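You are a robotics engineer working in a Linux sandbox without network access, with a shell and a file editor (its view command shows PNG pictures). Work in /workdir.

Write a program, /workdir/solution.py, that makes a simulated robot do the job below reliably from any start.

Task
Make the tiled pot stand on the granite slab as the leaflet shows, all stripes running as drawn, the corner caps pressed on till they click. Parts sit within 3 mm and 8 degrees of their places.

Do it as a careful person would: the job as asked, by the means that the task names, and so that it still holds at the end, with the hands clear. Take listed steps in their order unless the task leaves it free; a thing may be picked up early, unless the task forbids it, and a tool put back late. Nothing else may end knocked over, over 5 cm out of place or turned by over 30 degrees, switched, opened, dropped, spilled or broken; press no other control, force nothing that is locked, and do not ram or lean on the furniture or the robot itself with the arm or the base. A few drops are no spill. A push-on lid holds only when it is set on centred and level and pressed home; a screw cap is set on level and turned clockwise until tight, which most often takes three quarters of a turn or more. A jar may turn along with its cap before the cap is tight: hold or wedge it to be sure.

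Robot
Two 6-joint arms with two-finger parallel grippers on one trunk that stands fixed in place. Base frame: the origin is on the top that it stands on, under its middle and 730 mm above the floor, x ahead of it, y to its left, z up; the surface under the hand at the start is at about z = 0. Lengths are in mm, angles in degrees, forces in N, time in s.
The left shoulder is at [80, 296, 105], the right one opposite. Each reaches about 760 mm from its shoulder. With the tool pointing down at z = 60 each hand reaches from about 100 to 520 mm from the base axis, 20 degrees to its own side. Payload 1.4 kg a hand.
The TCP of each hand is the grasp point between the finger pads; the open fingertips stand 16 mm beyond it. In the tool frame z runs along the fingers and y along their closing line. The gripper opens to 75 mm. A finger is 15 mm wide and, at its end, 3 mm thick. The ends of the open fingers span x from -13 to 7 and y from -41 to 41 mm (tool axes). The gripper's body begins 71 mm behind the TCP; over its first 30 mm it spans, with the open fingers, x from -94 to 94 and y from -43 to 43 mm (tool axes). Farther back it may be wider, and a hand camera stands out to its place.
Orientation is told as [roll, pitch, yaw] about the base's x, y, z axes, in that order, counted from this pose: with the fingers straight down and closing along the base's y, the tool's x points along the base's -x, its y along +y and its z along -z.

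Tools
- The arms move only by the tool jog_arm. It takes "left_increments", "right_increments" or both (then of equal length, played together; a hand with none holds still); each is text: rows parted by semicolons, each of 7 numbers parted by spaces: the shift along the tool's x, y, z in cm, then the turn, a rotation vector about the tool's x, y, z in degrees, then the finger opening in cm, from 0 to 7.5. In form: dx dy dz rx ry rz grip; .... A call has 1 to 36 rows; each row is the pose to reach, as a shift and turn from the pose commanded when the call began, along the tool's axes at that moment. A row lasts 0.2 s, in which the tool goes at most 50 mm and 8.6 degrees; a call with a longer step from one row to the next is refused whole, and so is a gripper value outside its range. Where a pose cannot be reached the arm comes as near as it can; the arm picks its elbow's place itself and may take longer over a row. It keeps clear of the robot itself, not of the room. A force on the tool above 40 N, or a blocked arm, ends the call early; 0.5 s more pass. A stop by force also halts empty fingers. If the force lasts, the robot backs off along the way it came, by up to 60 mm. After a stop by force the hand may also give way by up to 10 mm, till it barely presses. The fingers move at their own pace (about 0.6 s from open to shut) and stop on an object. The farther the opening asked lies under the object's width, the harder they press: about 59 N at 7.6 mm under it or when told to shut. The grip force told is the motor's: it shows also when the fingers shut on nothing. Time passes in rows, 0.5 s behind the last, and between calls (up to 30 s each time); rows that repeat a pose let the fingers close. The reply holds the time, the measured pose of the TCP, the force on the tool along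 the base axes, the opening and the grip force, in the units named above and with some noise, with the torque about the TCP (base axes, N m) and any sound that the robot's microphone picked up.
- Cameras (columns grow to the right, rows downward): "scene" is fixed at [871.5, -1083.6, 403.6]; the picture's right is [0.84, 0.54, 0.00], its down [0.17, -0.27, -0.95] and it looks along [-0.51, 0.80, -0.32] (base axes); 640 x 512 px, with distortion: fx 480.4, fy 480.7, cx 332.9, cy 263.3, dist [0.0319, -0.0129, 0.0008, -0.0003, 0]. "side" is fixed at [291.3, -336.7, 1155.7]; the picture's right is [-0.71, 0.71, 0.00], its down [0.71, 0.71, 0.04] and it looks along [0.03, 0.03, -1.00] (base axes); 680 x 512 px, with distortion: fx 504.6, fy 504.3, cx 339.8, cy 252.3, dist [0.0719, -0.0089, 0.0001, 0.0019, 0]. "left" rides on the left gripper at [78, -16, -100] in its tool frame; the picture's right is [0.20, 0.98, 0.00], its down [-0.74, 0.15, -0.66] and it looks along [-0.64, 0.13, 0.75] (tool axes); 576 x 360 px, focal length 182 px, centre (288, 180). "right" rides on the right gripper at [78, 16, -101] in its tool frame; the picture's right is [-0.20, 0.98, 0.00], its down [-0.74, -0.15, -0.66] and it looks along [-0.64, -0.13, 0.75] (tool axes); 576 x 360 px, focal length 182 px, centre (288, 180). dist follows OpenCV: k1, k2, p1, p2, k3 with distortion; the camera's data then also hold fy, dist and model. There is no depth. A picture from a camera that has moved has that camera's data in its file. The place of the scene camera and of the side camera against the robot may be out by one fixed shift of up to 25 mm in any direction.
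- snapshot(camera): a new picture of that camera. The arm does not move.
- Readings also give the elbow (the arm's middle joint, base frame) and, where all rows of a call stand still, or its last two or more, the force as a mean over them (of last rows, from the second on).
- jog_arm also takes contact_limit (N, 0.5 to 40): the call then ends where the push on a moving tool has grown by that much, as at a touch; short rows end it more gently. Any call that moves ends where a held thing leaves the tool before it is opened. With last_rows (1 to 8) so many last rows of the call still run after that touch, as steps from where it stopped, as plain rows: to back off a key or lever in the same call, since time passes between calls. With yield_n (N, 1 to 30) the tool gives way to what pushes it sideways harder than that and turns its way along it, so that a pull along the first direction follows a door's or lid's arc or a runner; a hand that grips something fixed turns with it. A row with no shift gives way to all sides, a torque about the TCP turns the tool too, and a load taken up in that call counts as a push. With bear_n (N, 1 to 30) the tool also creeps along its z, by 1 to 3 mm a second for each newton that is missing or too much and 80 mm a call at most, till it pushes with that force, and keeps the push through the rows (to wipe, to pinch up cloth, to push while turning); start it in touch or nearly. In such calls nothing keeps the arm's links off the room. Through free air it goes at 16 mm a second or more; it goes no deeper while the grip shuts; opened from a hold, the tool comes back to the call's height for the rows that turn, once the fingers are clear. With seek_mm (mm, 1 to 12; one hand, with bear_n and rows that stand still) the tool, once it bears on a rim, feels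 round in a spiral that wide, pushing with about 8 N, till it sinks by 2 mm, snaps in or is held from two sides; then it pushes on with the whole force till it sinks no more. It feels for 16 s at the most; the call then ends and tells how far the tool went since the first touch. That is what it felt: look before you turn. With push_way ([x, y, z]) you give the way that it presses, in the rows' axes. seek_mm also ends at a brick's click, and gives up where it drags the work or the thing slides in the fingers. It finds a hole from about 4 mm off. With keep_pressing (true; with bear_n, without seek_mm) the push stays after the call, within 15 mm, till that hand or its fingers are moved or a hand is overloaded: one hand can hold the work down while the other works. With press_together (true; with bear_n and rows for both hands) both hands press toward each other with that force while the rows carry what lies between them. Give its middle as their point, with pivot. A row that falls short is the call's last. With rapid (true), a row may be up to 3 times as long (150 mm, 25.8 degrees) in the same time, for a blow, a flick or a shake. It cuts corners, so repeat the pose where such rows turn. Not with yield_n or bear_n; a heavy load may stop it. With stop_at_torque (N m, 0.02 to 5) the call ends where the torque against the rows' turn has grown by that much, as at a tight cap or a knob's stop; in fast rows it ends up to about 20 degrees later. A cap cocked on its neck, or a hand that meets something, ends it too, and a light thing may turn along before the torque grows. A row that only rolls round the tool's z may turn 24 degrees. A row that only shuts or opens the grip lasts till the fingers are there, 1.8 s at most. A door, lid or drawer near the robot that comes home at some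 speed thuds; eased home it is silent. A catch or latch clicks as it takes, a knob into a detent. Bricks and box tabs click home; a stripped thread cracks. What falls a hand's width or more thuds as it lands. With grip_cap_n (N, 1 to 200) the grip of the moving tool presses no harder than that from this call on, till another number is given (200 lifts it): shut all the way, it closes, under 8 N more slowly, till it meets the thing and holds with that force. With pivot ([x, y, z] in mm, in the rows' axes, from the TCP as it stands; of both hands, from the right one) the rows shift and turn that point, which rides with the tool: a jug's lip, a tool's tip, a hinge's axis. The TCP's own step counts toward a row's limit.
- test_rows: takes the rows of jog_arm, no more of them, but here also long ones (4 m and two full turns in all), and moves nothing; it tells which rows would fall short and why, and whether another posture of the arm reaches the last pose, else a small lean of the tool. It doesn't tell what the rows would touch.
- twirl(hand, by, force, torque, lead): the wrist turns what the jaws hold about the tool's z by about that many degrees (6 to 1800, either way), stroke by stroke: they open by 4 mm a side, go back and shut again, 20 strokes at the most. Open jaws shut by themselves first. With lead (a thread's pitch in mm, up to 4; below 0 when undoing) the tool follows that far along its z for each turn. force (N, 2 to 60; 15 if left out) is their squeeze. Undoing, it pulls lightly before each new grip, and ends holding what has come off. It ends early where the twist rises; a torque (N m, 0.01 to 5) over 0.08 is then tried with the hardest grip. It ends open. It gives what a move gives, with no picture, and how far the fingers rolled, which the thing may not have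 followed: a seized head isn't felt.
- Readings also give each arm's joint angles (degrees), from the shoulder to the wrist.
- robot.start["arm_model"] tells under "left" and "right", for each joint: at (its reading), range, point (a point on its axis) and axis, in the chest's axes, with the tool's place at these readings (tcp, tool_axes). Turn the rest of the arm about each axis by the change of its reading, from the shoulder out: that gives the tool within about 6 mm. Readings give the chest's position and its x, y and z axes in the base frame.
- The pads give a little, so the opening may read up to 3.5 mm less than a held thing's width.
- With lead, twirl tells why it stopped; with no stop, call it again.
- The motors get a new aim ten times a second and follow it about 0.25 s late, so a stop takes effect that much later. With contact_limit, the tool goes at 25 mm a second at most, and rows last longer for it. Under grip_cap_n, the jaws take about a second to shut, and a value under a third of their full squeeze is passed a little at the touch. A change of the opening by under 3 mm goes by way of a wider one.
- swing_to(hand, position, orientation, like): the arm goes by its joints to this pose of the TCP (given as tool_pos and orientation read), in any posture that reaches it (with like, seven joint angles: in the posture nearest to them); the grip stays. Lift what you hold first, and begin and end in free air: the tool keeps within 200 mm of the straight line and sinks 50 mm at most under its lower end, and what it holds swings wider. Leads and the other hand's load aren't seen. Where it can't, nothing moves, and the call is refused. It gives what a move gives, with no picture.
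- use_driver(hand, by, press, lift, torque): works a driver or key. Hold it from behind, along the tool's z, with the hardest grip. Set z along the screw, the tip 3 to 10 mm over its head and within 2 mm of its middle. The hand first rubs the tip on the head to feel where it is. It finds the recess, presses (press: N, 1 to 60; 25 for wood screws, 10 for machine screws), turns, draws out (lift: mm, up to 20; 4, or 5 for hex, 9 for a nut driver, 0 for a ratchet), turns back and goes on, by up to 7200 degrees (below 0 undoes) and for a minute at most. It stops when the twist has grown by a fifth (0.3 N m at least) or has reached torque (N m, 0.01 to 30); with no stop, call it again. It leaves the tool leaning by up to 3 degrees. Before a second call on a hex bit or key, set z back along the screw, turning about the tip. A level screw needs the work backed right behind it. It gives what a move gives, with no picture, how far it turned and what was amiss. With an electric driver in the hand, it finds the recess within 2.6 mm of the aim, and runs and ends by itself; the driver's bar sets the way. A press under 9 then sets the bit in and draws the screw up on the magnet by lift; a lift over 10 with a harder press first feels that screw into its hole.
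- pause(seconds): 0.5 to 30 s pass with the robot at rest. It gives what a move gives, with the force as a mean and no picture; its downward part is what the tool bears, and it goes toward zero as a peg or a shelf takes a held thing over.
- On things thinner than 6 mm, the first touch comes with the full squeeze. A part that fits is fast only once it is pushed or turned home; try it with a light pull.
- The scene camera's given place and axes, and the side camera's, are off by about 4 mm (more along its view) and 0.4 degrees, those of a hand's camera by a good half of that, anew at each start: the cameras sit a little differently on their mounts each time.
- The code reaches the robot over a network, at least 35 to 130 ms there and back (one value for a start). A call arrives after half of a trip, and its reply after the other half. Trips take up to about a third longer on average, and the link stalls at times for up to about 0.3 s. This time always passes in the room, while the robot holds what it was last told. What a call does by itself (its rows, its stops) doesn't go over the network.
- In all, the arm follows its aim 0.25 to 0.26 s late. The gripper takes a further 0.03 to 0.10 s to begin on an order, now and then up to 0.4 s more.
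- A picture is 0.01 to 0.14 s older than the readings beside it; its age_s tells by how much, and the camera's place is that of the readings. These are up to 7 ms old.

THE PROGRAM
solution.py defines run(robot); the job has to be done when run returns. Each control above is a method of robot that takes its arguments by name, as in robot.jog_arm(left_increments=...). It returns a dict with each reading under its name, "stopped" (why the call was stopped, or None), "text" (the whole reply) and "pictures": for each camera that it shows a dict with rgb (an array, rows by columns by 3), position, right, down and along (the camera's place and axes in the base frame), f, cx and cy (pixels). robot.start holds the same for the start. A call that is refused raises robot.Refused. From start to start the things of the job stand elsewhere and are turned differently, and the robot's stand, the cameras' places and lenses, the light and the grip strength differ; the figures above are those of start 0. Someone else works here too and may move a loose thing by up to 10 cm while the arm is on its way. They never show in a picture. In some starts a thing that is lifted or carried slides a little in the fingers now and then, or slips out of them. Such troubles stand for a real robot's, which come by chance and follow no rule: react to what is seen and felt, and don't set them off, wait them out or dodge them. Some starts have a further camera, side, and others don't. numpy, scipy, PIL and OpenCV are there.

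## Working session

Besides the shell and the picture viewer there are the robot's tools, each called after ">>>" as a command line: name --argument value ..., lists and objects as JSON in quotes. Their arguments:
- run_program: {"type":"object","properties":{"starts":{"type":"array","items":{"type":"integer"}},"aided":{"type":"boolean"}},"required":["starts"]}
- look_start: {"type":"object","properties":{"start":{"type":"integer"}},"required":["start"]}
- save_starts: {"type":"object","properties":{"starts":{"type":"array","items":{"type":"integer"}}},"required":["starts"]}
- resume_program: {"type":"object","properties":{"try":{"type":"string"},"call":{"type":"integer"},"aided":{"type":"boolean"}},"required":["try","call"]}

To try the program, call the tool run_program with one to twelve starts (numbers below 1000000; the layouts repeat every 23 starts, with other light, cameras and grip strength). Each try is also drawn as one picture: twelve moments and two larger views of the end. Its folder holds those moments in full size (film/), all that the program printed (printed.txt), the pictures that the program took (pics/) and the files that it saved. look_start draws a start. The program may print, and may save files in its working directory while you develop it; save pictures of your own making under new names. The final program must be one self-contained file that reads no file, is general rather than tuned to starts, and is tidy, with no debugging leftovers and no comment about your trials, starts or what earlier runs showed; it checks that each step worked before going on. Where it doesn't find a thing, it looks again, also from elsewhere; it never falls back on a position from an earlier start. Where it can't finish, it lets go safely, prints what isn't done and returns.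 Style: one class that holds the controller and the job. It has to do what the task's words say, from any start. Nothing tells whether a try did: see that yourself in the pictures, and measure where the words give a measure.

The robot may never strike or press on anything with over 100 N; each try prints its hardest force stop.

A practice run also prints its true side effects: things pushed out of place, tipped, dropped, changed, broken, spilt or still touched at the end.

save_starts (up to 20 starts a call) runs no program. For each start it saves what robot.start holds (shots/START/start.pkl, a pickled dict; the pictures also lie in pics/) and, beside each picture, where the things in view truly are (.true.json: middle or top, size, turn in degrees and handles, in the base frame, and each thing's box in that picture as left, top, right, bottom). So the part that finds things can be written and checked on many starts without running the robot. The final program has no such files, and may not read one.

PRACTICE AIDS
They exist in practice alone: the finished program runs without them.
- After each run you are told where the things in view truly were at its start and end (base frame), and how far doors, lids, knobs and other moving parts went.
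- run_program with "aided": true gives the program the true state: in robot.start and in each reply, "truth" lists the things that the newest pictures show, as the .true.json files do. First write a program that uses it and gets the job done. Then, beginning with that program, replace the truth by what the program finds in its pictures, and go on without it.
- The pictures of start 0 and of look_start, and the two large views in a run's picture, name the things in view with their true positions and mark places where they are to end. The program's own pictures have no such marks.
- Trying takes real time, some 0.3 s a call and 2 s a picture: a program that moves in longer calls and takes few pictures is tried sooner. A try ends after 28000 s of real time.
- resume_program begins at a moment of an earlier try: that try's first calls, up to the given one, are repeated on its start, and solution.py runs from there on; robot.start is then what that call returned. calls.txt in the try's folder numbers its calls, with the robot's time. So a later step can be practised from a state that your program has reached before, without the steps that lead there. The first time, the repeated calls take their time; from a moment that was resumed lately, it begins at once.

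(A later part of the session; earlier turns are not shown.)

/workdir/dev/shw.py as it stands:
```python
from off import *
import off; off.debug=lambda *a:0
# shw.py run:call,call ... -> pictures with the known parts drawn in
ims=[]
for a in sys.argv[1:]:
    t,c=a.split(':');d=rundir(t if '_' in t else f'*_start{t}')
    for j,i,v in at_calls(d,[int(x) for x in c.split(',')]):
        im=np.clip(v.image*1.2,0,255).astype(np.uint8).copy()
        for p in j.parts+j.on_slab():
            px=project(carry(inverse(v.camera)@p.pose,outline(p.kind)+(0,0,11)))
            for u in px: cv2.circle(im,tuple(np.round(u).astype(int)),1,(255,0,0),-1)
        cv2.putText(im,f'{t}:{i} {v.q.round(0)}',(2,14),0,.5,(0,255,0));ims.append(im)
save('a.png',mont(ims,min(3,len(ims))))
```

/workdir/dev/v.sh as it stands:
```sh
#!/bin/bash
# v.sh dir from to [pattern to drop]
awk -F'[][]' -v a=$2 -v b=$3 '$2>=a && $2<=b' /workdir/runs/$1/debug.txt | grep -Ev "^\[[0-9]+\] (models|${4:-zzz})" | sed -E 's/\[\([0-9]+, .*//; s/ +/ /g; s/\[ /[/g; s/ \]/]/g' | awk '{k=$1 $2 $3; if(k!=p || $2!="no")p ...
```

>>> run_program --starts '[254,255,256,257,258,259,260,263,264,266,268,269]'

```text
start 254: the program ran to its end; ended at 812 s after 446 calls; force stops 0; side effects: none; picture: runs/030_start254/film.png
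truly, at the start (base frame, mm): granite slab middle [418.0, 169.0, 12.0], turned -136.0 degrees; brown centre tile middle [378.0, 534.0, 6.0], turned -33.0 degrees; grey striped tile middle [273.0, 285.0, 6.0], turned 146.0 degrees; grey striped tile middle [629.0, 156.0, 6.0], turned -107.0 degrees; grey striped tile middle [419.0, 441.0, 6.0], turned -151.0 degrees; grey striped tile middle [577.0, 220.0, 6.0], turned -50.0 degrees; cream striped tile middle [616.0, 400.0, 6.0], turned 22.0 degrees; cream striped tile middle [517.0, 299.0, 6.0], turned -124.0 degrees; cream striped tile middle [714.0, 190.0, 6.0], turned -140.0 degrees; cream striped tile middle [682.0, 465.0, 6.0], turned -150.0 degrees; walnut edge strip middle [263.0, 29.0, 6.0], turned -40.0 degrees; walnut edge strip middle [344.0, -99.0, 6.0], turned -158.0 degrees; walnut edge strip middle [206.0, -37.0, 6.0], turned 172.0 degrees; walnut edge strip middle [124.0, -151.0, 6.0], turned -39.0 degrees; brass corner cap middle [325.0, 350.0, 6.0], turned 171.0 degrees; brass corner cap middle [252.0, 117.0, 6.0], turned 73.0 degrees
truly, at the end (base frame, mm): granite slab middle [418.0, 168.0, 12.0], turned -136.0 degrees; brown centre tile middle [418.0, 168.0, 22.0], turned 44.0 degrees; grey striped tile middle [382.0, 206.0, 22.0], turned 44.0 degrees; grey striped tile middle [454.0, 131.0, 22.0], turned -136.0 degrees; grey striped tile middle [381.0, 132.0, 22.0], turned 134.0 degrees; grey striped tile middle [455.0, 205.0, 22.0], turned -46.0 degrees; cream striped tile middle [419.0, 242.0, 22.0], turned 44.0 degrees; cream striped tile middle [344.0, 170.0, 22.0], turned 134.0 degrees; cream striped tile middle [491.0, 167.0, 22.0], turned -46.0 degrees; cream striped tile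 middle [416.0, 95.0, 22.0], turned -136.0 degrees; walnut edge strip middle [356.0, 233.0, 22.0], turned 44.0 degrees; walnut edge strip middle [480.0, 104.0, 22.0], turned -136.0 degrees; walnut edge strip middle [353.0, 106.0, 22.0], turned 134.0 degrees; walnut edge strip middle [481.0, 231.0, 22.0], turned -46.0 degrees; brass corner cap middle [420.0, 295.0, 23.0], turned 135.0 degrees; brass corner cap middle [416.0, 42.0, 22.0], turned -106.0 degrees

start 255: the program ran to its end; ended at 752 s after 413 calls; force stops 0; side effects: none; picture: runs/030_start255/film.png
truly, at the start (base frame, mm): granite slab middle [330.0, -50.0, 12.0], turned -90.0 degrees; brown centre tile middle [481.0, -42.0, 6.0], turned -148.0 degrees; grey striped tile middle [288.0, 199.0, 6.0], turned 100.0 degrees; grey striped tile middle [349.0, 121.0, 6.0], turned -79.0 degrees; grey striped tile middle [264.0, 394.0, 6.0], turned -91.0 degrees; grey striped tile middle [89.0, 80.0, 6.0], turned 72.0 degrees; cream striped tile middle [498.0, 237.0, 6.0], turned 23.0 degrees; cream striped tile middle [118.0, -23.0, 6.0], turned 122.0 degrees; cream striped tile middle [200.0, 137.0, 6.0], turned 163.0 degrees; cream striped tile middle [433.0, 141.0, 6.0], turned -109.0 degrees; walnut edge strip middle [170.0, -147.0, 6.0], turned -69.0 degrees; walnut edge strip middle [368.0, -253.0, 6.0], turned -21.0 degrees; walnut edge strip middle [140.0, -422.0, 6.0], turned -40.0 degrees; walnut edge strip middle [470.0, -392.0, 6.0], turned 60.0 degrees; brass corner cap middle [499.0, -220.0, 6.0], turned 114.0 degrees; brass corner cap middle [475.0, -158.0, 6.0], turned -88.0 degrees
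truly, at the end (base frame, mm): granite slab middle [330.0, -50.0, 12.0], turned -90.0 degrees; brown centre tile middle [330.0, -50.0, 22.0], turned -180.0 degrees; grey striped tile middle [278.0, -50.0, 22.0], turned 90.0 degrees; grey striped tile middle [382.0, -49.0, 22.0], turned -90.0 degrees; grey striped tile middle [330.0, 2.0, 22.0], turned -180.0 degrees; grey striped tile middle [330.0, -102.0, 22.0], turned -180.0 degrees; cream striped tile middle [382.0, 2.0, 22.0], turned 0.0 degrees; cream striped tile middle [382.0, -102.0, 22.0], turned -90.0 degrees; cream striped tile middle [278.0, -102.0, 22.0], turned -180.0 degrees; cream striped tile middle [278.0, 2.0, 22.0], turned 90.0 degrees; walnut edge strip middle [241.0, -50.0, 22.0], turned -90.0 degrees; walnut edge strip middle [330.0, -139.0, 22.0], turned 0.0 degrees; walnut edge strip middle [420.0, -49.0, 22.0], turned -90.0 degrees; walnut edge strip middle [331.0, 39.0, 22.0], turned 0.0 degrees; brass corner cap middle [419.0, 40.0, 23.0], turned 158.0 degrees; brass corner cap middle [419.0, -139.0, 23.0], turned -60.0 degrees

start 256: the program ran to its end; ended at 2002 s after 797 calls; force stops 0; side effects: none; picture: runs/030_start256/film.png
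truly, at the start (base frame, mm): granite slab middle [465.0, -181.0, 12.0], turned -132.0 degrees; brown centre tile middle [379.0, 165.0, 6.0], turned 15.0 degrees; grey striped tile middle [274.0, 58.0, 6.0], turned 35.0 degrees; grey striped tile middle [269.0, -72.0, 6.0], turned 37.0 degrees; grey striped tile middle [157.0, -12.0, 6.0], turned 25.0 degrees; grey striped tile middle [298.0, 268.0, 6.0], turned -23.0 degrees; cream striped tile middle [355.0, -46.0, 6.0], turned -87.0 degrees; cream striped tile middle [185.0, 249.0, 6.0], turned 39.0 degrees; cream striped tile middle [119.0, -194.0, 6.0], turned 68.0 degrees; cream striped tile middle [300.0, -249.0, 6.0], turned -118.0 degrees; walnut edge strip middle [408.0, -394.0, 6.0], turned -73.0 degrees; walnut edge strip middle [542.0, -327.0, 6.0], turned 33.0 degrees; walnut edge strip middle [640.0, -324.0, 6.0], turned 41.0 degrees; walnut edge strip middle [700.0, -357.0, 6.0], turned -153.0 degrees; brass corner cap middle [551.0, -409.0, 6.0], turned 22.0 degrees; brass corner cap middle [741.0, -416.0, 6.0], turned -165.0 degrees
truly, at the end (base frame, mm): granite slab middle [465.0, -181.0, 12.0], turned -132.0 degrees; brown centre tile middle [317.0, 32.0, 12.0], turned 1.0 degrees; grey striped tile middle [274.0, 58.0, 6.0], turned 35.0 degrees; grey striped tile middle [269.0, -72.0, 6.0], turned 37.0 degrees; grey striped tile middle [157.0, -12.0, 6.0], turned 25.0 degrees; grey striped tile middle [298.0, 268.0, 6.0], turned -23.0 degrees; cream striped tile middle [355.0, -46.0, 6.0], turned -87.0 degrees; cream striped tile middle [185.0, 249.0, 6.0], turned 39.0 degrees; cream striped tile middle [119.0, -194.0, 6.0], turned 68.0 degrees; cream striped tile middle [300.0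, -249.0, 6.0], turned -118.0 degrees; walnut edge strip middle [405.0, -247.0, 22.0], turned -42.0 degrees; walnut edge strip middle [398.0, -121.0, 22.0], turned 48.0 degrees; walnut edge strip middle [531.0, -240.0, 22.0], turned 48.0 degrees; walnut edge strip middle [525.0, -114.0, 22.0], turned -42.0 degrees; brass corner cap middle [339.0, -188.0, 23.0], turned 60.0 degrees; brass corner cap middle [592.0, -174.0, 22.0], turned -152.0 degrees
^^^^^^^^^^^^^^^^^^^^^^^^^^^^^^
  File "solution.py", line 1303, in travel
    there = path is not None and self.follow(arm, path)
                                 ~~~~~~~~~~~^^^^^^^^^^^
  File "solution.py", line 1288, in follow
    played = self.play(arm, paced(arm.side, path, 36, 7.5))
  File "solution.py", line 1225, in play
    reply = self.read(self.robot.jog_arm(**{arm.name + "_increments": text}, **options))
                      ~~~~~~~~~~~~~~~~~~^^^^^^^^^^^^^^^^^^^^^^^^^^^^^^^^^^^^^^^^^^^^^^^
  File "solution.py", line 2576, in f
    if r.get('clock', 0) > LIMIT: raise DevLimit('dev limit')
                                  ^^^^^^^^^^^^^^^^^^^^^^^^^^^
<run_path>.DevLimit: dev limit

start 257: the program ran to its end; ended at 723 s after 396 calls; force stops 0; side effects: none; picture: runs/030_start257/film.png
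truly, at the start (base frame, mm): granite slab middle [295.0, -52.0, 12.0], turned -1.0 degrees; brown centre tile middle [317.0, 137.0, 6.0], turned -49.0 degrees; grey striped tile middle [229.0, 205.0, 6.0], turned -29.0 degrees; grey striped tile middle [345.0, 359.0, 6.0], turned 161.0 degrees; grey striped tile middle [437.0, 270.0, 6.0], turned -11.0 degrees; grey striped tile middle [346.0, 274.0, 6.0], turned 138.0 degrees; cream striped tile middle [95.0, 80.0, 6.0], turned 48.0 degrees; cream striped tile middle [169.0, 320.0, 6.0], turned 138.0 degrees; cream striped tile middle [466.0, -50.0, 6.0], turned 4.0 degrees; cream striped tile middle [423.0, 152.0, 6.0], turned 134.0 degrees; walnut edge strip middle [323.0, -230.0, 6.0], turned 11.0 degrees; walnut edge strip middle [305.0, -330.0, 6.0], turned -180.0 degrees; walnut edge strip middle [306.0, -499.0, 6.0], turned -68.0 degrees; walnut edge strip middle [495.0, -367.0, 6.0], turned -37.0 degrees; brass corner cap middle [480.0, -158.0, 6.0], turned -139.0 degrees; brass corner cap middle [487.0, -207.0, 6.0], turned -36.0 degrees
truly, at the end (base frame, mm): granite slab middle [295.0, -52.0, 12.0], turned -1.0 degrees; brown centre tile middle [296.0, -52.0, 22.0], turned -1.0 degrees; grey striped tile middle [297.0, 0.0, 22.0], turned -1.0 degrees; grey striped tile middle [348.0, -53.0, 22.0], turned 89.0 degrees; grey striped tile middle [295.0, -103.0, 22.0], turned 179.0 degrees; grey striped tile middle [244.0, -51.0, 22.0], turned 89.0 degrees; cream striped tile middle [346.0, -105.0, 22.0], turned -91.0 degrees; cream striped tile middle [245.0, 1.0, 22.0], turned 89.0 degrees; cream striped tile middle [243.0, -103.0, 22.0], turned -1.0 degrees; cream striped tile middle [348.0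, -1.0, 22.0], turned 179.0 degrees; walnut edge strip middle [206.0, -50.0, 22.0], turned 89.0 degrees; walnut edge strip middle [293.0, -141.0, 22.0], turned 179.0 degrees; walnut edge strip middle [297.0, 37.0, 22.0], turned -1.0 degrees; walnut edge strip middle [386.0, -53.0, 22.0], turned 89.0 degrees; brass corner cap middle [386.0, 36.0, 23.0], turned -98.0 degrees; brass corner cap middle [208.0, 39.0, 22.0], turned -146.0 degrees

start 258: the program ran to its end; ended at 1065 s after 538 calls; force stops 0; side effects: none; picture: runs/030_start258/film.png
truly, at the start (base frame, mm): granite slab middle [400.0, -145.0, 12.0], turned -45.0 degrees; brown centre tile middle [-4.0, -127.0, 6.0], turned -20.0 degrees; grey striped tile middle [223.0, 225.0, 6.0], turned -157.0 degrees; grey striped tile middle [84.0, -95.0, 6.0], turned -143.0 degrees; grey striped tile middle [155.0, -17.0, 6.0], turned 138.0 degrees; grey striped tile middle [174.0, -117.0, 6.0], turned -89.0 degrees; cream striped tile middle [324.0, 150.0, 6.0], turned -88.0 degrees; cream striped tile middle [231.0, -287.0, 6.0], turned 48.0 degrees; cream striped tile middle [576.0, -108.0, 6.0], turned -58.0 degrees; cream striped tile middle [285.0, 34.0, 6.0], turned -30.0 degrees; walnut edge strip middle [487.0, -427.0, 6.0], turned -146.0 degrees; walnut edge strip middle [580.0, -253.0, 6.0], turned 70.0 degrees; walnut edge strip middle [599.0, -580.0, 6.0], turned -88.0 degrees; walnut edge strip middle [798.0, -321.0, 6.0], turned 178.0 degrees; brass corner cap middle [493.0, -322.0, 6.0], turned 97.0 degrees; brass corner cap middle [268.0, -233.0, 6.0], turned 116.0 degrees
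truly, at the end (base frame, mm): granite slab middle [400.0, -145.0, 12.0], turned -45.0 degrees; brown centre tile middle [400.0, -145.0, 22.0], turned -45.0 degrees; grey striped tile middle [437.0, -181.0, 22.0], turned 45.0 degrees; grey striped tile middle [437.0, -108.0, 22.0], turned 135.0 degrees; grey striped tile middle [363.0, -108.0, 22.0], turned 45.0 degrees; grey striped tile middle [363.0, -182.0, 22.0], turned -45.0 degrees; cream striped tile middle [473.0, -144.0, 22.0], turned 135.0 degrees; cream striped tile middle [326.0, -145.0, 22.0], turned -45.0 degrees; cream striped tile middle [399.0, -71.0, 22.0], turned -135.0 degrees; cream striped tile middle [400.0, -218.0, 22.0], turned -135.0 degrees; walnut edge strip middle [463.0, -81.0, 22.0], turned 135.0 degrees; walnut edge strip middle [337.0, -208.0, 22.0], turned -45.0 degrees; walnut edge strip middle [463.0, -207.0, 22.0], turned 45.0 degrees; walnut edge strip middle [337.0, -82.0, 22.0], turned -135.0 degrees; brass corner cap middle [399.0, -18.0, 23.0], turned 141.0 degrees; brass corner cap middle [273.0, -145.0, 23.0], turned 51.0 degrees

start 259: the program ran to its end; ended at 940 s after 475 calls; force stops 0; side effects: none; picture: runs/030_start259/film.png
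truly, at the start (base frame, mm): granite slab middle [424.0, -164.0, 12.0], turned -43.0 degrees; brown centre tile middle [159.0, -6.0, 6.0], turned 30.0 degrees; grey striped tile middle [358.0, -377.0, 6.0], turned -8.0 degrees; grey striped tile middle [22.0, -138.0, 6.0], turned 14.0 degrees; grey striped tile middle [306.0, 22.0, 6.0], turned -155.0 degrees; grey striped tile middle [261.0, 217.0, 6.0], turned 139.0 degrees; cream striped tile middle [103.0, -83.0, 6.0], turned -153.0 degrees; cream striped tile middle [492.0, -22.0, 6.0], turned 137.0 degrees; cream striped tile middle [214.0, 92.0, 6.0], turned 71.0 degrees; cream striped tile middle [140.0, -166.0, 6.0], turned -84.0 degrees; walnut edge strip middle [545.0, -238.0, 6.0], turned 50.0 degrees; walnut edge strip middle [399.0, -552.0, 6.0], turned 69.0 degrees; walnut edge strip middle [584.0, -300.0, 6.0], turned 54.0 degrees; walnut edge strip middle [622.0, -466.0, 6.0], turned 86.0 degrees; brass corner cap middle [650.0, -206.0, 6.0], turned -43.0 degrees; brass corner cap middle [484.0, -413.0, 6.0], turned -88.0 degrees
truly, at the end (base frame, mm): granite slab middle [424.0, -164.0, 12.0], turned -43.0 degrees; brown centre tile middle [425.0, -164.0, 22.0], turned -43.0 degrees; grey striped tile middle [389.0, -203.0, 22.0], turned 137.0 degrees; grey striped tile middle [460.0, -126.0, 22.0], turned -42.0 degrees; grey striped tile middle [386.0, -129.0, 22.0], turned 47.0 degrees; grey striped tile middle [462.0, -199.0, 22.0], turned 47.0 degrees; cream striped tile middle [427.0, -237.0, 22.0], turned -133.0 degrees; cream striped tile middle [498.0, -161.0, 22.0], turned 137.0 degrees; cream striped tile middle [421.0, -91.0, 22.0], turned 47.0 degrees; cream striped tile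 middle [351.0, -167.0, 22.0], turned -43.0 degrees; walnut edge strip middle [364.0, -230.0, 22.0], turned -43.0 degrees; walnut edge strip middle [490.0, -225.0, 22.0], turned -133.0 degrees; walnut edge strip middle [358.0, -103.0, 22.0], turned 47.0 degrees; walnut edge strip middle [486.0, -98.0, 22.0], turned 137.0 degrees; brass corner cap middle [419.0, -37.0, 22.0], turned -35.0 degrees; brass corner cap middle [298.0, -169.0, 22.0], turned -10.0 degrees

start 260: the program ran to its end; ended at 781 s after 413 calls; force stops 0; side effects: none; picture: runs/030_start260/film.png
truly, at the start (base frame, mm): granite slab middle [310.0, -39.0, 12.0], turned -95.0 degrees; brown centre tile middle [209.0, 347.0, 6.0], turned -43.0 degrees; grey striped tile middle [366.0, 242.0, 6.0], turned -39.0 degrees; grey striped tile middle [410.0, 121.0, 6.0], turned 66.0 degrees; grey striped tile middle [516.0, 239.0, 6.0], turned 123.0 degrees; grey striped tile middle [257.0, 176.0, 6.0], turned -28.0 degrees; cream striped tile middle [137.0, 89.0, 6.0], turned -9.0 degrees; cream striped tile middle [535.0, 373.0, 6.0], turned 142.0 degrees; cream striped tile middle [236.0, 262.0, 6.0], turned 142.0 degrees; cream striped tile middle [474.0, 18.0, 6.0], turned -22.0 degrees; walnut edge strip middle [41.0, -149.0, 6.0], turned 55.0 degrees; walnut edge strip middle [253.0, -265.0, 6.0], turned 178.0 degrees; walnut edge strip middle [417.0, -415.0, 6.0], turned -100.0 degrees; walnut edge strip middle [148.0, -352.0, 6.0], turned -89.0 degrees; brass corner cap middle [209.0, -211.0, 6.0], turned 178.0 degrees; brass corner cap middle [437.0, -179.0, 6.0], turned -18.0 degrees
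truly, at the end (base frame, mm): granite slab middle [310.0, -39.0, 12.0], turned -95.0 degrees; brown centre tile middle [310.0, -39.0, 22.0], turned -5.0 degrees; grey striped tile middle [258.0, -34.0, 22.0], turned -95.0 degrees; grey striped tile middle [362.0, -43.0, 22.0], turned 85.0 degrees; grey striped tile middle [306.0, -90.0, 22.0], turned -5.0 degrees; grey striped tile middle [315.0, 13.0, 22.0], turned -5.0 degrees; cream striped tile middle [367.0, 8.0, 22.0], turned -5.0 degrees; cream striped tile middle [357.0, -95.0, 22.0], turned 85.0 degrees; cream striped tile middle [263.0, 18.0, 22.0], turned 85.0 degrees; cream striped tile middle [254.0, -86.0, 22.0], turned -5.0 degrees; walnut edge strip middle [399.0, -47.0, 22.0], turned 85.0 degrees; walnut edge strip middle [302.0, -128.0, 22.0], turned 175.0 degrees; walnut edge strip middle [221.0, -31.0, 22.0], turned 85.0 degrees; walnut edge strip middle [319.0, 51.0, 22.0], turned 175.0 degrees; brass corner cap middle [391.0, -136.0, 23.0], turned 9.0 degrees; brass corner cap middle [407.0, 43.0, 23.0], turned -26.0 degrees

start 263: the program ran to its end; ended at 980 s after 514 calls; force stops 0; side effects: none; picture: runs/030_start263/film.png
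truly, at the start (base frame, mm): granite slab middle [336.0, 58.0, 12.0], turned -91.0 degrees; brown centre tile middle [395.0, 511.0, 6.0], turned 118.0 degrees; grey striped tile middle [129.0, 94.0, 6.0], turned -37.0 degrees; grey striped tile middle [136.0, 232.0, 6.0], turned -178.0 degrees; grey striped tile middle [534.0, 288.0, 6.0], turned -30.0 degrees; grey striped tile middle [256.0, 239.0, 6.0], turned 160.0 degrees; cream striped tile middle [351.0, 297.0, 6.0], turned -62.0 degrees; cream striped tile middle [184.0, 422.0, 6.0], turned 73.0 degrees; cream striped tile middle [449.0, 297.0, 6.0], turned -153.0 degrees; cream striped tile middle [176.0, 315.0, 6.0], turned -178.0 degrees; walnut edge strip middle [39.0, -181.0, 6.0], turned 7.0 degrees; walnut edge strip middle [198.0, -364.0, 6.0], turned -14.0 degrees; walnut edge strip middle [338.0, -283.0, 6.0], turned -113.0 degrees; walnut edge strip middle [379.0, -132.0, 6.0], turned 164.0 degrees; brass corner cap middle [104.0, -117.0, 6.0], turned -10.0 degrees; brass corner cap middle [249.0, -276.0, 6.0], turned -81.0 degrees
truly, at the end (base frame, mm): granite slab middle [336.0, 58.0, 12.0], turned -91.0 degrees; brown centre tile middle [336.0, 59.0, 22.0], turned 90.0 degrees; grey striped tile middle [337.0, 111.0, 22.0], turned -1.0 degrees; grey striped tile middle [388.0, 58.0, 22.0], turned -91.0 degrees; grey striped tile middle [335.0, 7.0, 22.0], turned 179.0 degrees; grey striped tile middle [283.0, 59.0, 22.0], turned 89.0 degrees; cream striped tile middle [283.0, 7.0, 22.0], turned 180.0 degrees; cream striped tile middle [284.0, 111.0, 22.0], turned -91.0 degrees; cream striped tile middle [388.0, 110.0, 22.0], turned 180.0 degrees; cream striped tile middle [387.0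, 6.0, 22.0], turned -90.0 degrees; walnut edge strip middle [246.0, 59.0, 22.0], turned -90.0 degrees; walnut edge strip middle [337.0, 149.0, 22.0], turned 179.0 degrees; walnut edge strip middle [426.0, 58.0, 22.0], turned -90.0 degrees; walnut edge strip middle [334.0, -31.0, 22.0], turned 179.0 degrees; brass corner cap middle [245.0, -30.0, 22.0], turned 83.0 degrees; brass corner cap middle [424.0, -32.0, 22.0], turned 67.0 degrees

start 264: the program ran to its end; ended at 1088 s after 563 calls; force stops 0; side effects: none; picture: runs/030_start264/film.png
truly, at the start (base frame, mm): granite slab middle [410.0, 156.0, 12.0], turned -135.0 degrees; brown centre tile middle [484.0, 611.0, 6.0], turned -26.0 degrees; grey striped tile middle [337.0, 356.0, 6.0], turned -142.0 degrees; grey striped tile middle [794.0, 231.0, 6.0], turned 101.0 degrees; grey striped tile middle [611.0, 211.0, 6.0], turned 66.0 degrees; grey striped tile middle [500.0, 424.0, 6.0], turned -81.0 degrees; cream striped tile middle [757.0, 418.0, 6.0], turned 47.0 degrees; cream striped tile middle [598.0, 390.0, 6.0], turned -147.0 degrees; cream striped tile middle [553.0, 275.0, 6.0], turned -45.0 degrees; cream striped tile middle [625.0, 312.0, 6.0], turned 37.0 degrees; walnut edge strip middle [355.0, -22.0, 6.0], turned -41.0 degrees; walnut edge strip middle [206.0, 255.0, 6.0], turned 139.0 degrees; walnut edge strip middle [263.0, -71.0, 6.0], turned -46.0 degrees; walnut edge strip middle [82.0, -85.0, 6.0], turned -162.0 degrees; brass corner cap middle [187.0, -124.0, 6.0], turned 149.0 degrees; brass corner cap middle [338.0, -69.0, 6.0], turned -31.0 degrees
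truly, at the end (base frame, mm): granite slab middle [448.0, 64.0, 12.0], turned -136.0 degrees; brown centre tile middle [447.0, 64.0, 22.0], turned -136.0 degrees; grey striped tile middle [411.0, 101.0, 22.0], turned -136.0 degrees; grey striped tile middle [485.0, 100.0, 22.0], turned 134.0 degrees; grey striped tile middle [483.0, 25.0, 22.0], turned 44.0 degrees; grey striped tile middle [409.0, 28.0, 22.0], turned -46.0 degrees; cream striped tile middle [446.0, -10.0, 22.0], turned 44.0 degrees; cream striped tile middle [450.0, 137.0, 22.0], turned -136.0 degrees; cream striped tile middle [374.0, 65.0, 22.0], turned -46.0 degrees; cream striped tile middle [520.0, 62.0, 22.0], turned -46.0 degrees; walnut edge strip middle [512.0, 125.0, 22.0], turned -46.0 degrees; walnut edge strip middle [386.0, 128.0, 22.0], turned 44.0 degrees; walnut edge strip middle [383.0, 1.0, 22.0], turned -46.0 degrees; walnut edge strip middle [510.0, -1.0, 22.0], turned 44.0 degrees; brass corner cap middle [321.0, 66.0, 23.0], turned 57.0 degrees; brass corner cap middle [574.0, 61.0, 22.0], turned -36.0 degrees

start 266: the program ran to its end; ended at 863 s after 443 calls; force stops 0; side effects: none; picture: runs/030_start266/film.png
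truly, at the start (base frame, mm): granite slab middle [330.0, -150.0, 12.0], turned -90.0 degrees; brown centre tile middle [301.0, 173.0, 6.0], turned 90.0 degrees; grey striped tile middle [134.0, 191.0, 6.0], turned 103.0 degrees; grey striped tile middle [492.0, -105.0, 6.0], turned -164.0 degrees; grey striped tile middle [218.0, 106.0, 6.0], turned 139.0 degrees; grey striped tile middle [126.0, -27.0, 6.0], turned -48.0 degrees; cream striped tile middle [424.0, 281.0, 6.0], turned 32.0 degrees; cream striped tile middle [398.0, 104.0, 6.0], turned -28.0 degrees; cream striped tile middle [171.0, -132.0, 6.0], turned -52.0 degrees; cream striped tile middle [405.0, 15.0, 6.0], turned -19.0 degrees; walnut edge strip middle [426.0, -302.0, 6.0], turned -173.0 degrees; walnut edge strip middle [257.0, -380.0, 6.0], turned -155.0 degrees; walnut edge strip middle [203.0, -516.0, 6.0], turned -171.0 degrees; walnut edge strip middle [461.0, -512.0, 6.0], turned -91.0 degrees; brass corner cap middle [139.0, -325.0, 6.0], turned -93.0 degrees; brass corner cap middle [183.0, -231.0, 6.0], turned 23.0 degrees
truly, at the end (base frame, mm): granite slab middle [330.0, -150.0, 12.0], turned -90.0 degrees; brown centre tile middle [330.0, -150.0, 22.0], turned 0.0 degrees; grey striped tile middle [382.0, -150.0, 22.0], turned 90.0 degrees; grey striped tile middle [330.0, -98.0, 22.0], turned 180.0 degrees; grey striped tile middle [330.0, -201.0, 22.0], turned 180.0 degrees; grey striped tile middle [278.0, -150.0, 22.0], turned -90.0 degrees; cream striped tile middle [382.0, -98.0, 22.0], turned 0.0 degrees; cream striped tile middle [382.0, -202.0, 22.0], turned -90.0 degrees; cream striped tile middle [278.0, -202.0, 22.0], turned -180.0 degrees; cream striped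 tile middle [278.0, -98.0, 22.0], turned -90.0 degrees; walnut edge strip middle [240.0, -150.0, 22.0], turned -90.0 degrees; walnut edge strip middle [330.0, -60.0, 22.0], turned -180.0 degrees; walnut edge strip middle [330.0, -239.0, 22.0], turned 180.0 degrees; walnut edge strip middle [420.0, -150.0, 22.0], turned 90.0 degrees; brass corner cap middle [420.0, -240.0, 23.0], turned 76.0 degrees; brass corner cap middle [240.0, -239.0, 23.0], turned -40.0 degrees

start 268: the program ran to its end; ended at 789 s after 424 calls; force stops 0; side effects: none; picture: runs/030_start268/film.png
truly, at the start (base frame, mm): granite slab middle [343.0, -11.0, 12.0], turned 177.0 degrees; brown centre tile middle [157.0, 52.0, 6.0], turned -102.0 degrees; grey striped tile middle [294.0, 186.0, 6.0], turned 23.0 degrees; grey striped tile middle [324.0, 435.0, 6.0], turned -88.0 degrees; grey striped tile middle [505.0, 326.0, 6.0], turned 16.0 degrees; grey striped tile middle [158.0, 425.0, 6.0], turned -34.0 degrees; cream striped tile middle [285.0, 263.0, 6.0], turned 165.0 degrees; cream striped tile middle [27.0, 121.0, 6.0], turned 144.0 degrees; cream striped tile middle [418.0, 201.0, 6.0], turned 109.0 degrees; cream striped tile middle [176.0, 262.0, 6.0], turned 105.0 degrees; walnut edge strip middle [292.0, -144.0, 6.0], turned 2.0 degrees; walnut edge strip middle [369.0, -216.0, 6.0], turned 1.0 degrees; walnut edge strip middle [461.0, -335.0, 6.0], turned -175.0 degrees; walnut edge strip middle [225.0, -369.0, 6.0], turned 123.0 degrees; brass corner cap middle [145.0, -75.0, 6.0], turned -94.0 degrees; brass corner cap middle [178.0, -141.0, 6.0], turned 165.0 degrees
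truly, at the end (base frame, mm): granite slab middle [343.0, -11.0, 12.0], turned 177.0 degrees; brown centre tile middle [343.0, -11.0, 22.0], turned -93.0 degrees; grey striped tile middle [346.0, 41.0, 22.0], turned -3.0 degrees; grey striped tile middle [395.0, -14.0, 22.0], turned -93.0 degrees; grey striped tile middle [341.0, -62.0, 22.0], turned -3.0 degrees; grey striped tile middle [291.0, -9.0, 22.0], turned -93.0 degrees; cream striped tile middle [293.0, 43.0, 22.0], turned 87.0 degrees; cream striped tile middle [393.0, -65.0, 22.0], turned 88.0 degrees; cream striped tile middle [289.0, -61.0, 22.0], turned -2.0 degrees; cream striped tile middle [397.0, 38.0, 22.0], turned -3.0 degrees; walnut edge strip middle [348.0, 79.0, 22.0], turned -3.0 degrees; walnut edge strip middle [254.0, -7.0, 22.0], turned 88.0 degrees; walnut edge strip middle [433.0, -15.0, 22.0], turned -92.0 degrees; walnut edge strip middle [339.0, -100.0, 22.0], turned 177.0 degrees; brass corner cap middle [429.0, -105.0, 23.0], turned -88.0 degrees; brass corner cap middle [250.0, -96.0, 22.0], turned 123.0 degrees

start 269: the program ran to its end; ended at 854 s after 444 calls; force stops 1, the hardest at 40 N; side effects: none; picture: runs/030_start269/film.png
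truly, at the start (base frame, mm): granite slab middle [410.0, -226.0, 12.0], turned -45.0 degrees; brown centre tile middle [172.0, -227.0, 6.0], turned 151.0 degrees; grey striped tile middle [171.0, 42.0, 6.0], turned -42.0 degrees; grey striped tile middle [135.0, -115.0, 6.0], turned 70.0 degrees; grey striped tile middle [34.0, -167.0, 6.0], turned -61.0 degrees; grey striped tile middle [249.0, -26.0, 6.0], turned 59.0 degrees; cream striped tile middle [339.0, 96.0, 6.0], turned -34.0 degrees; cream striped tile middle [258.0, 148.0, 6.0], turned -17.0 degrees; cream striped tile middle [247.0, -139.0, 6.0], turned 60.0 degrees; cream striped tile middle [200.0, -341.0, 6.0], turned -46.0 degrees; walnut edge strip middle [514.0, -397.0, 6.0], turned 60.0 degrees; walnut edge strip middle [746.0, -386.0, 6.0], turned -144.0 degrees; walnut edge strip middle [594.0, -532.0, 6.0], turned -31.0 degrees; walnut edge strip middle [512.0, -305.0, 6.0], turned -137.0 degrees; brass corner cap middle [487.0, -585.0, 6.0], turned 36.0 degrees; brass corner cap middle [334.0, -355.0, 6.0], turned -160.0 degrees
truly, at the end (base frame, mm): granite slab middle [410.0, -226.0, 12.0], turned -45.0 degrees; brown centre tile middle [410.0, -227.0, 22.0], turned 135.0 degrees; grey striped tile middle [447.0, -263.0, 22.0], turned -135.0 degrees; grey striped tile middle [373.0, -264.0, 22.0], turned -45.0 degrees; grey striped tile middle [447.0, -190.0, 22.0], turned -45.0 degrees; grey striped tile middle [373.0, -190.0, 22.0], turned -135.0 degrees; cream striped tile middle [484.0, -226.0, 22.0], turned -45.0 degrees; cream striped tile middle [410.0, -153.0, 22.0], turned -135.0 degrees; cream striped tile middle [410.0, -300.0, 22.0], turned 45.0 degrees; cream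 striped tile middle [336.0, -227.0, 22.0], turned -45.0 degrees; walnut edge strip middle [348.0, -290.0, 22.0], turned 135.0 degrees; walnut edge strip middle [474.0, -163.0, 22.0], turned 135.0 degrees; walnut edge strip middle [473.0, -289.0, 22.0], turned 45.0 degrees; walnut edge strip middle [347.0, -163.0, 22.0], turned -135.0 degrees; brass corner cap middle [537.0, -226.0, 23.0], turned 89.0 degrees; brass corner cap middle [284.0, -227.0, 23.0], turned -65.0 degrees
```

```bash
cd /workdir/dev && grep -n "centre" ../runs/030_start256/debug.txt | head -5 | cut -c1-150; grep -n "LOST" ../runs/030_start*/debug.txt | cut -c1-150;  ./v.sh 030_start256 270 480 'descend|held|\] slab|hole' | cut -c1-170 | awk '/centre/{f=1} f' | head -60; grep -n "stopped" ../runs/030_start269/debug.txt | cut -c1-200
```

```text
286:[298] choose centre right [375.39 162.22] tilt 31.00 6.31
287:[301] part centre [-0.77  0.09  0.05 -0.05  0.24 -0.1 ] z 0.22 0.97 0.97
289:[304] part centre [ 0.25 -0.1   0.69 -0.08  0.05 -0.1 ] z 0.91 0.94 0.91
292:[307] part centre [ 0.12  0.14  0.36  0.05 -0.02  0.03] z 1.27 0.95 0.89
295:[310] part centre [ 0.09 -0.3   0.12  0.04 -0.01 -0.  ] z 1.39 0.95 0.90
../runs/030_start256/debug.txt:298:[314] LOST centre 39.80 [408.7 -76.   66.2]
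../runs/030_start268/debug.txt:327:[280] LOST grey 40.00 [384.  201.   71.5]
[298] choose centre right [375.39 162.22] tilt 31.00 6.31
[301] part centre [-0.77 0.09 0.05 -0.05 0.24 -0.1] z 0.22 0.97 0.97
[304] part centre [0.25 -0.1 0.69 -0.08 0.05 -0.1] z 0.91 0.94 0.91
[304] pick miss [-0.88 0.98 3.17] [1.7 2.1 0.1]
[307] part centre [0.12 0.14 0.36 0.05 -0.02 0.03] z 1.27 0.95 0.89
[307] pick miss [-0.86 -0.98 -2.59] [0.5 1.9 -0.7]
[310] part centre [0.09 -0.3 0.12 0.04 -0.01 -0.] z 1.39 0.95 0.90
[310] pick miss [-0.25 0.73 -1.12] [1.9 2.4 0.5]
[311] closed 46.90
[314] LOST centre 39.80 [408.7 -76. 66.2]
[314] stopped right stopped in row 12 (right hand): the held thing left the tool; the commanded pose is now the measured one []
[314] follow short [20.01 1.97 -2.56 2.5 16.61 30.35]
[320] slab [0.94 0.6 0.31 -0.02 -0.01 0.28] 636 0.88 
[320] JUDGE centre [-4.33 0.75 -4.24 -3.71 3.71 -1.78] 0.39 0.19 False 
[320] search slab centre 8
[322] slab [-1.2 -0.05 -0.31 0.2 0.04 0.02] 619 0.90 
[322] JUDGE centre [-2.02 3.01 -0.39 -3.67 -2.58 1.19] 0.34 0.26 False 
[322] search slab centre 8
[324] slab [0.2 -1.12 0.16 -0.02 -0.09 -0.31] 687 0.93 
[324] JUDGE centre [1.48 2.97 -1.76 2.69 -10.77 0.58] 0.39 0.11 False 
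[324] search slab centre 8
[326] slab [0.4 0.91 1.71 0.85 -0.19 -0.07] 594 0.86 
[326] JUDGE centre [4.13 6.32 4.64 -6.11 3.67 -0.18] 0.53 0.33 False 
[326] search slab centre 8
[328] slab [0.27 0.21 -0.05 -0.19 -0.25 0.41] 698 0.90 
[328] JUDGE centre [0.12 0.82 -1.26 -8.65 -1.63 2.72] 0.35 0.07 False 
[328] search slab centre 8
[333] slab [-1.82 -0.14 0.12 0.17 -0. -0.38] 667 0.89 
[333] JUDGE centre [1.82 0.99 -6.57 2.74 -0.34 -0.66] 0.38 0.11 False 
[333] search slab centre 8
[338] slab [2.04 0.52 -0.04 -0.1 -0.17 0.41] 687 0.89 
[338] JUDGE centre [-1.44 3.53 -5.88 3.72 -0.42 0.16] 0.42 0.24 False 
[338] search slab centre 8
[340] slab [-0.74 -0.91 0.07 -0.1 -0.08 -0.32] 660 0.87 
[340] JUDGE centre [-2.02 -0.35 -6.83 -0.08 3.03 -0.12] 0.46 0.26 False 
[340] search slab centre 8
[343] slab [0.88 -0.94 -0.81 -1.26 -0.61 -0.22] 171 0.87 
[343] JUDGE centre [0. -0. 0. 0. 0. 0.] 0.00 0.00 False 
[343] search slab centre 8
[345] search centre right 11.83 8
[347] search centre right 3.56 8
[350] search centre right 2.69 8
[353] search centre right 1.83 8
[355] search centre right 1.60 8
[359] search centre right 0.86 8
[361] search centre right 0.73 8
[365] search centre right 0.44 8
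[367] search centre right 0.44 9
[367] choose centre right [312.73 28.81] tilt 12.00 5.92
[370] part centre [-1.83 -1.21 -5.37 -0.46 -0.48 1.06] z 2.85 0.43 0.27
[370] near [(array([320.15, 27.32]), False, 0.5131578947368421)]
[372] part centre [-0.28 0.87 1.09 -0.04 0.6 -1.66] z -0.45 0.43 0.66
[372] near []
[375] search centre right 23.16 8
[377] search centre right 0.93 8
[381] search centre right 0.59 8
[384] search centre right 0.59 8
[386] search centre right 0.59 8
[389] search centre right 0.59 8
[391] search centre right 0.47 8
183:[202] stopped right stopped in row 17 (right hand): the force on the tool passed its limit at 40 N (the readings are from after the stop); the commanded pose is now the measured one []
```

View /workdir/runs/030_start256/film.png

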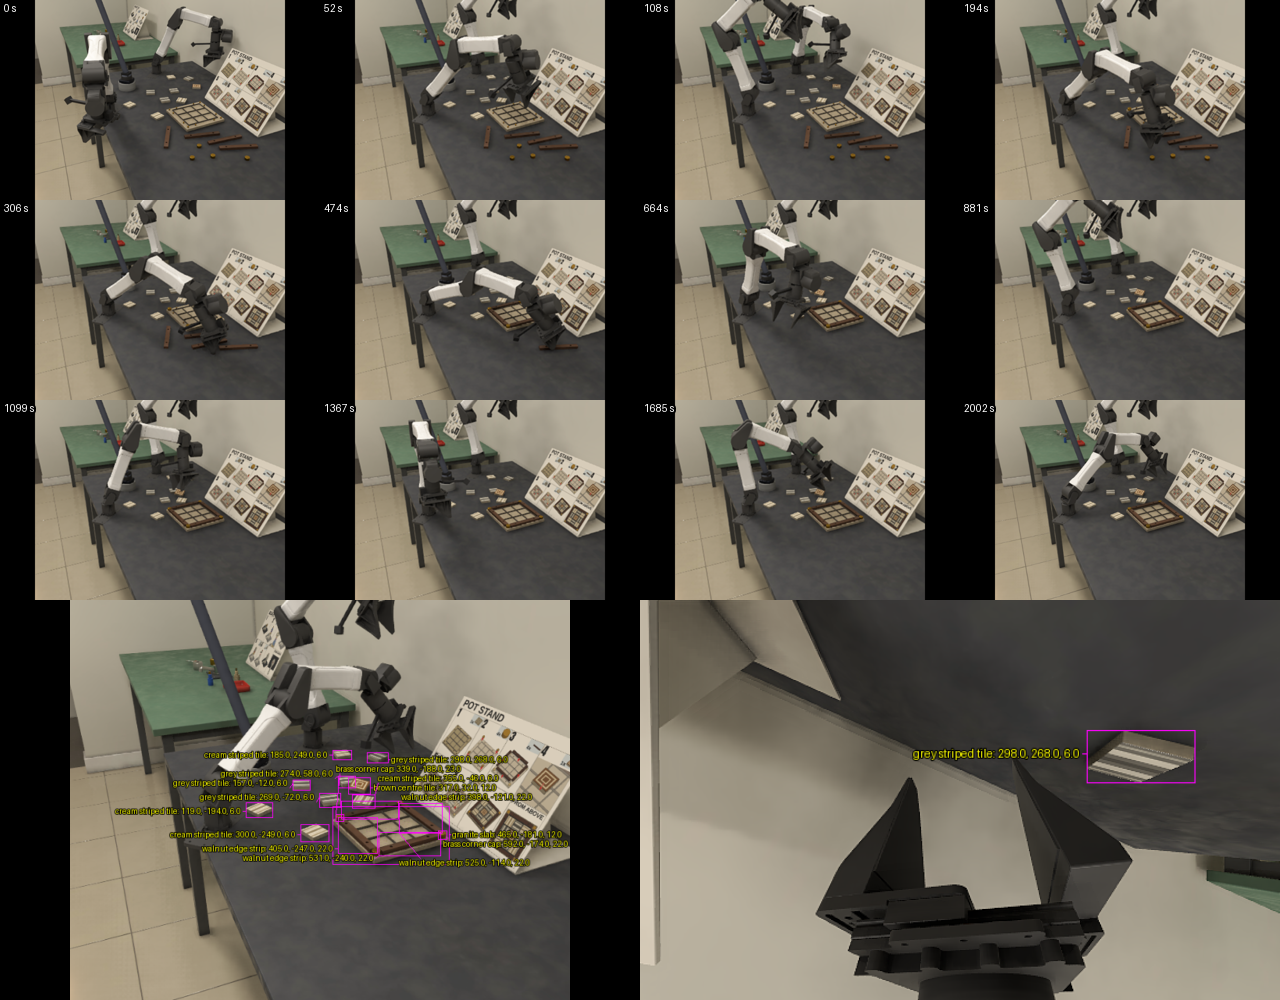

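```bash
cd /workdir/dev && grep -E "part centre|near \[|closed|choose|shove" ../runs/030_start256/debug.txt | awk -F'[][]' '$2>360' | tr -s ' ' | cut -c1-130 | head -40; python3 shw.py 030_start256:317,345,367,370,372,375; ./v.sh 030_start269 190 215 'held|\] slab|hole' | cut -c1-170
```

```text
[367] choose centre right [312.73 28.81] tilt 12.00 5.92
[370] part centre [-1.83 -1.21 -5.37 -0.46 -0.48 1.06] z 2.85 0.43 0.27
[370] near [(array([320.15, 27.32]), False, 0.5131578947368421)]
[372] part centre [-0.28 0.87 1.09 -0.04 0.6 -1.66] z -0.45 0.43 0.66
[372] near []
[190] part strip [-0.11 -0.97 -0.14 -0.16 0.04 0.02] z -0.25 0.90 1.00
[190] pick miss [-0.7 1.28 1.8] [-0.5 -0.7 0.2]
[192] descend [0.17 -0.18 0.24 0.19 0.08 -0.06] [0.12 0.77 0.25 0.45 0.45 0.32] [-0.1 0.1 0.3]
[193] part strip [0.14 0.1 0.08 0.15 0.01 -0.05] z -0.16 0.98 1.00
[193] pick miss [0.57 -2.39 -1.32] [-0.1 0.1 0.3]
[194] closed 17.00
[199] slab [1.38 -0.96 0.2 0.08 -0.03 -0.12] 390 0.94 
[199] MISS strip 6 [-0.14 -1.47 31.25 0.47 0.61 0.57] [1.3 -0.4 0.6]
[200] descend [-0.2 0.33 -0.61 -0.34 -0.22 -0.18] [0.21 0.67 0.39 0.56 0.49 0.29] [0.8 -0.7 0.4]
[201] slab [-0.23 -0.2 -0.04 0.02 0.02 0.03] 339 0.92 
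[201] MISS strip 2 [-1.53 0.72 11.35 -0.21 0.05 0.02] [0.8 -0.7 0.4]
[202] stopped right stopped in row 17 (right hand): the force on the tool passed its limit at 40 N (the readings are from after the stop); the commanded pose is now the m
[203] slab [0. -0.12 0.02 0.09 -0.04 -0.03] 326 0.92 
[203] MISS strip 2 [-0.63 -0.24 4.2 0.02 0.16 0.14] [0.4 -0.2 3.1]
[204] opened 26.00 [-0.14 0.67 0.02]
[206] slab [0.1 0.57 0.44 0.15 -0.02 0.01] 385 0.90 
[206] JUDGE strip [-3.09 -0.79 4.69 -2.77 1.55 -0.25] 0.82 0.34 True 
[206] choose strip right [596.22 -532.28] tilt 31.00 6.61
[210] part strip [0.91 3.95 0.82 0.04 -0.2 -0.37] z -0.21 0.93 1.00
[212] descend [0.04 -0.1 0.18 0.16 0.06 0.2] [0.1 0.78 0.05 0.37 0.37 0.19] [1.8 0.2 0.4]
[213] part strip [0.02 -3.48 0.85 -0.23 0.14 0.44] z 0.63 1.00 0.99
[213] pick miss [-1.5 -3.83 1.22] [1.8 0.2 0.4]
[215] descend [0.14 -0.1 0.18 0.16 0.2 0.2] [0.12 0.72 0.15 0.46 0.41 0.3] [2.3 -2.4 0.7]
```

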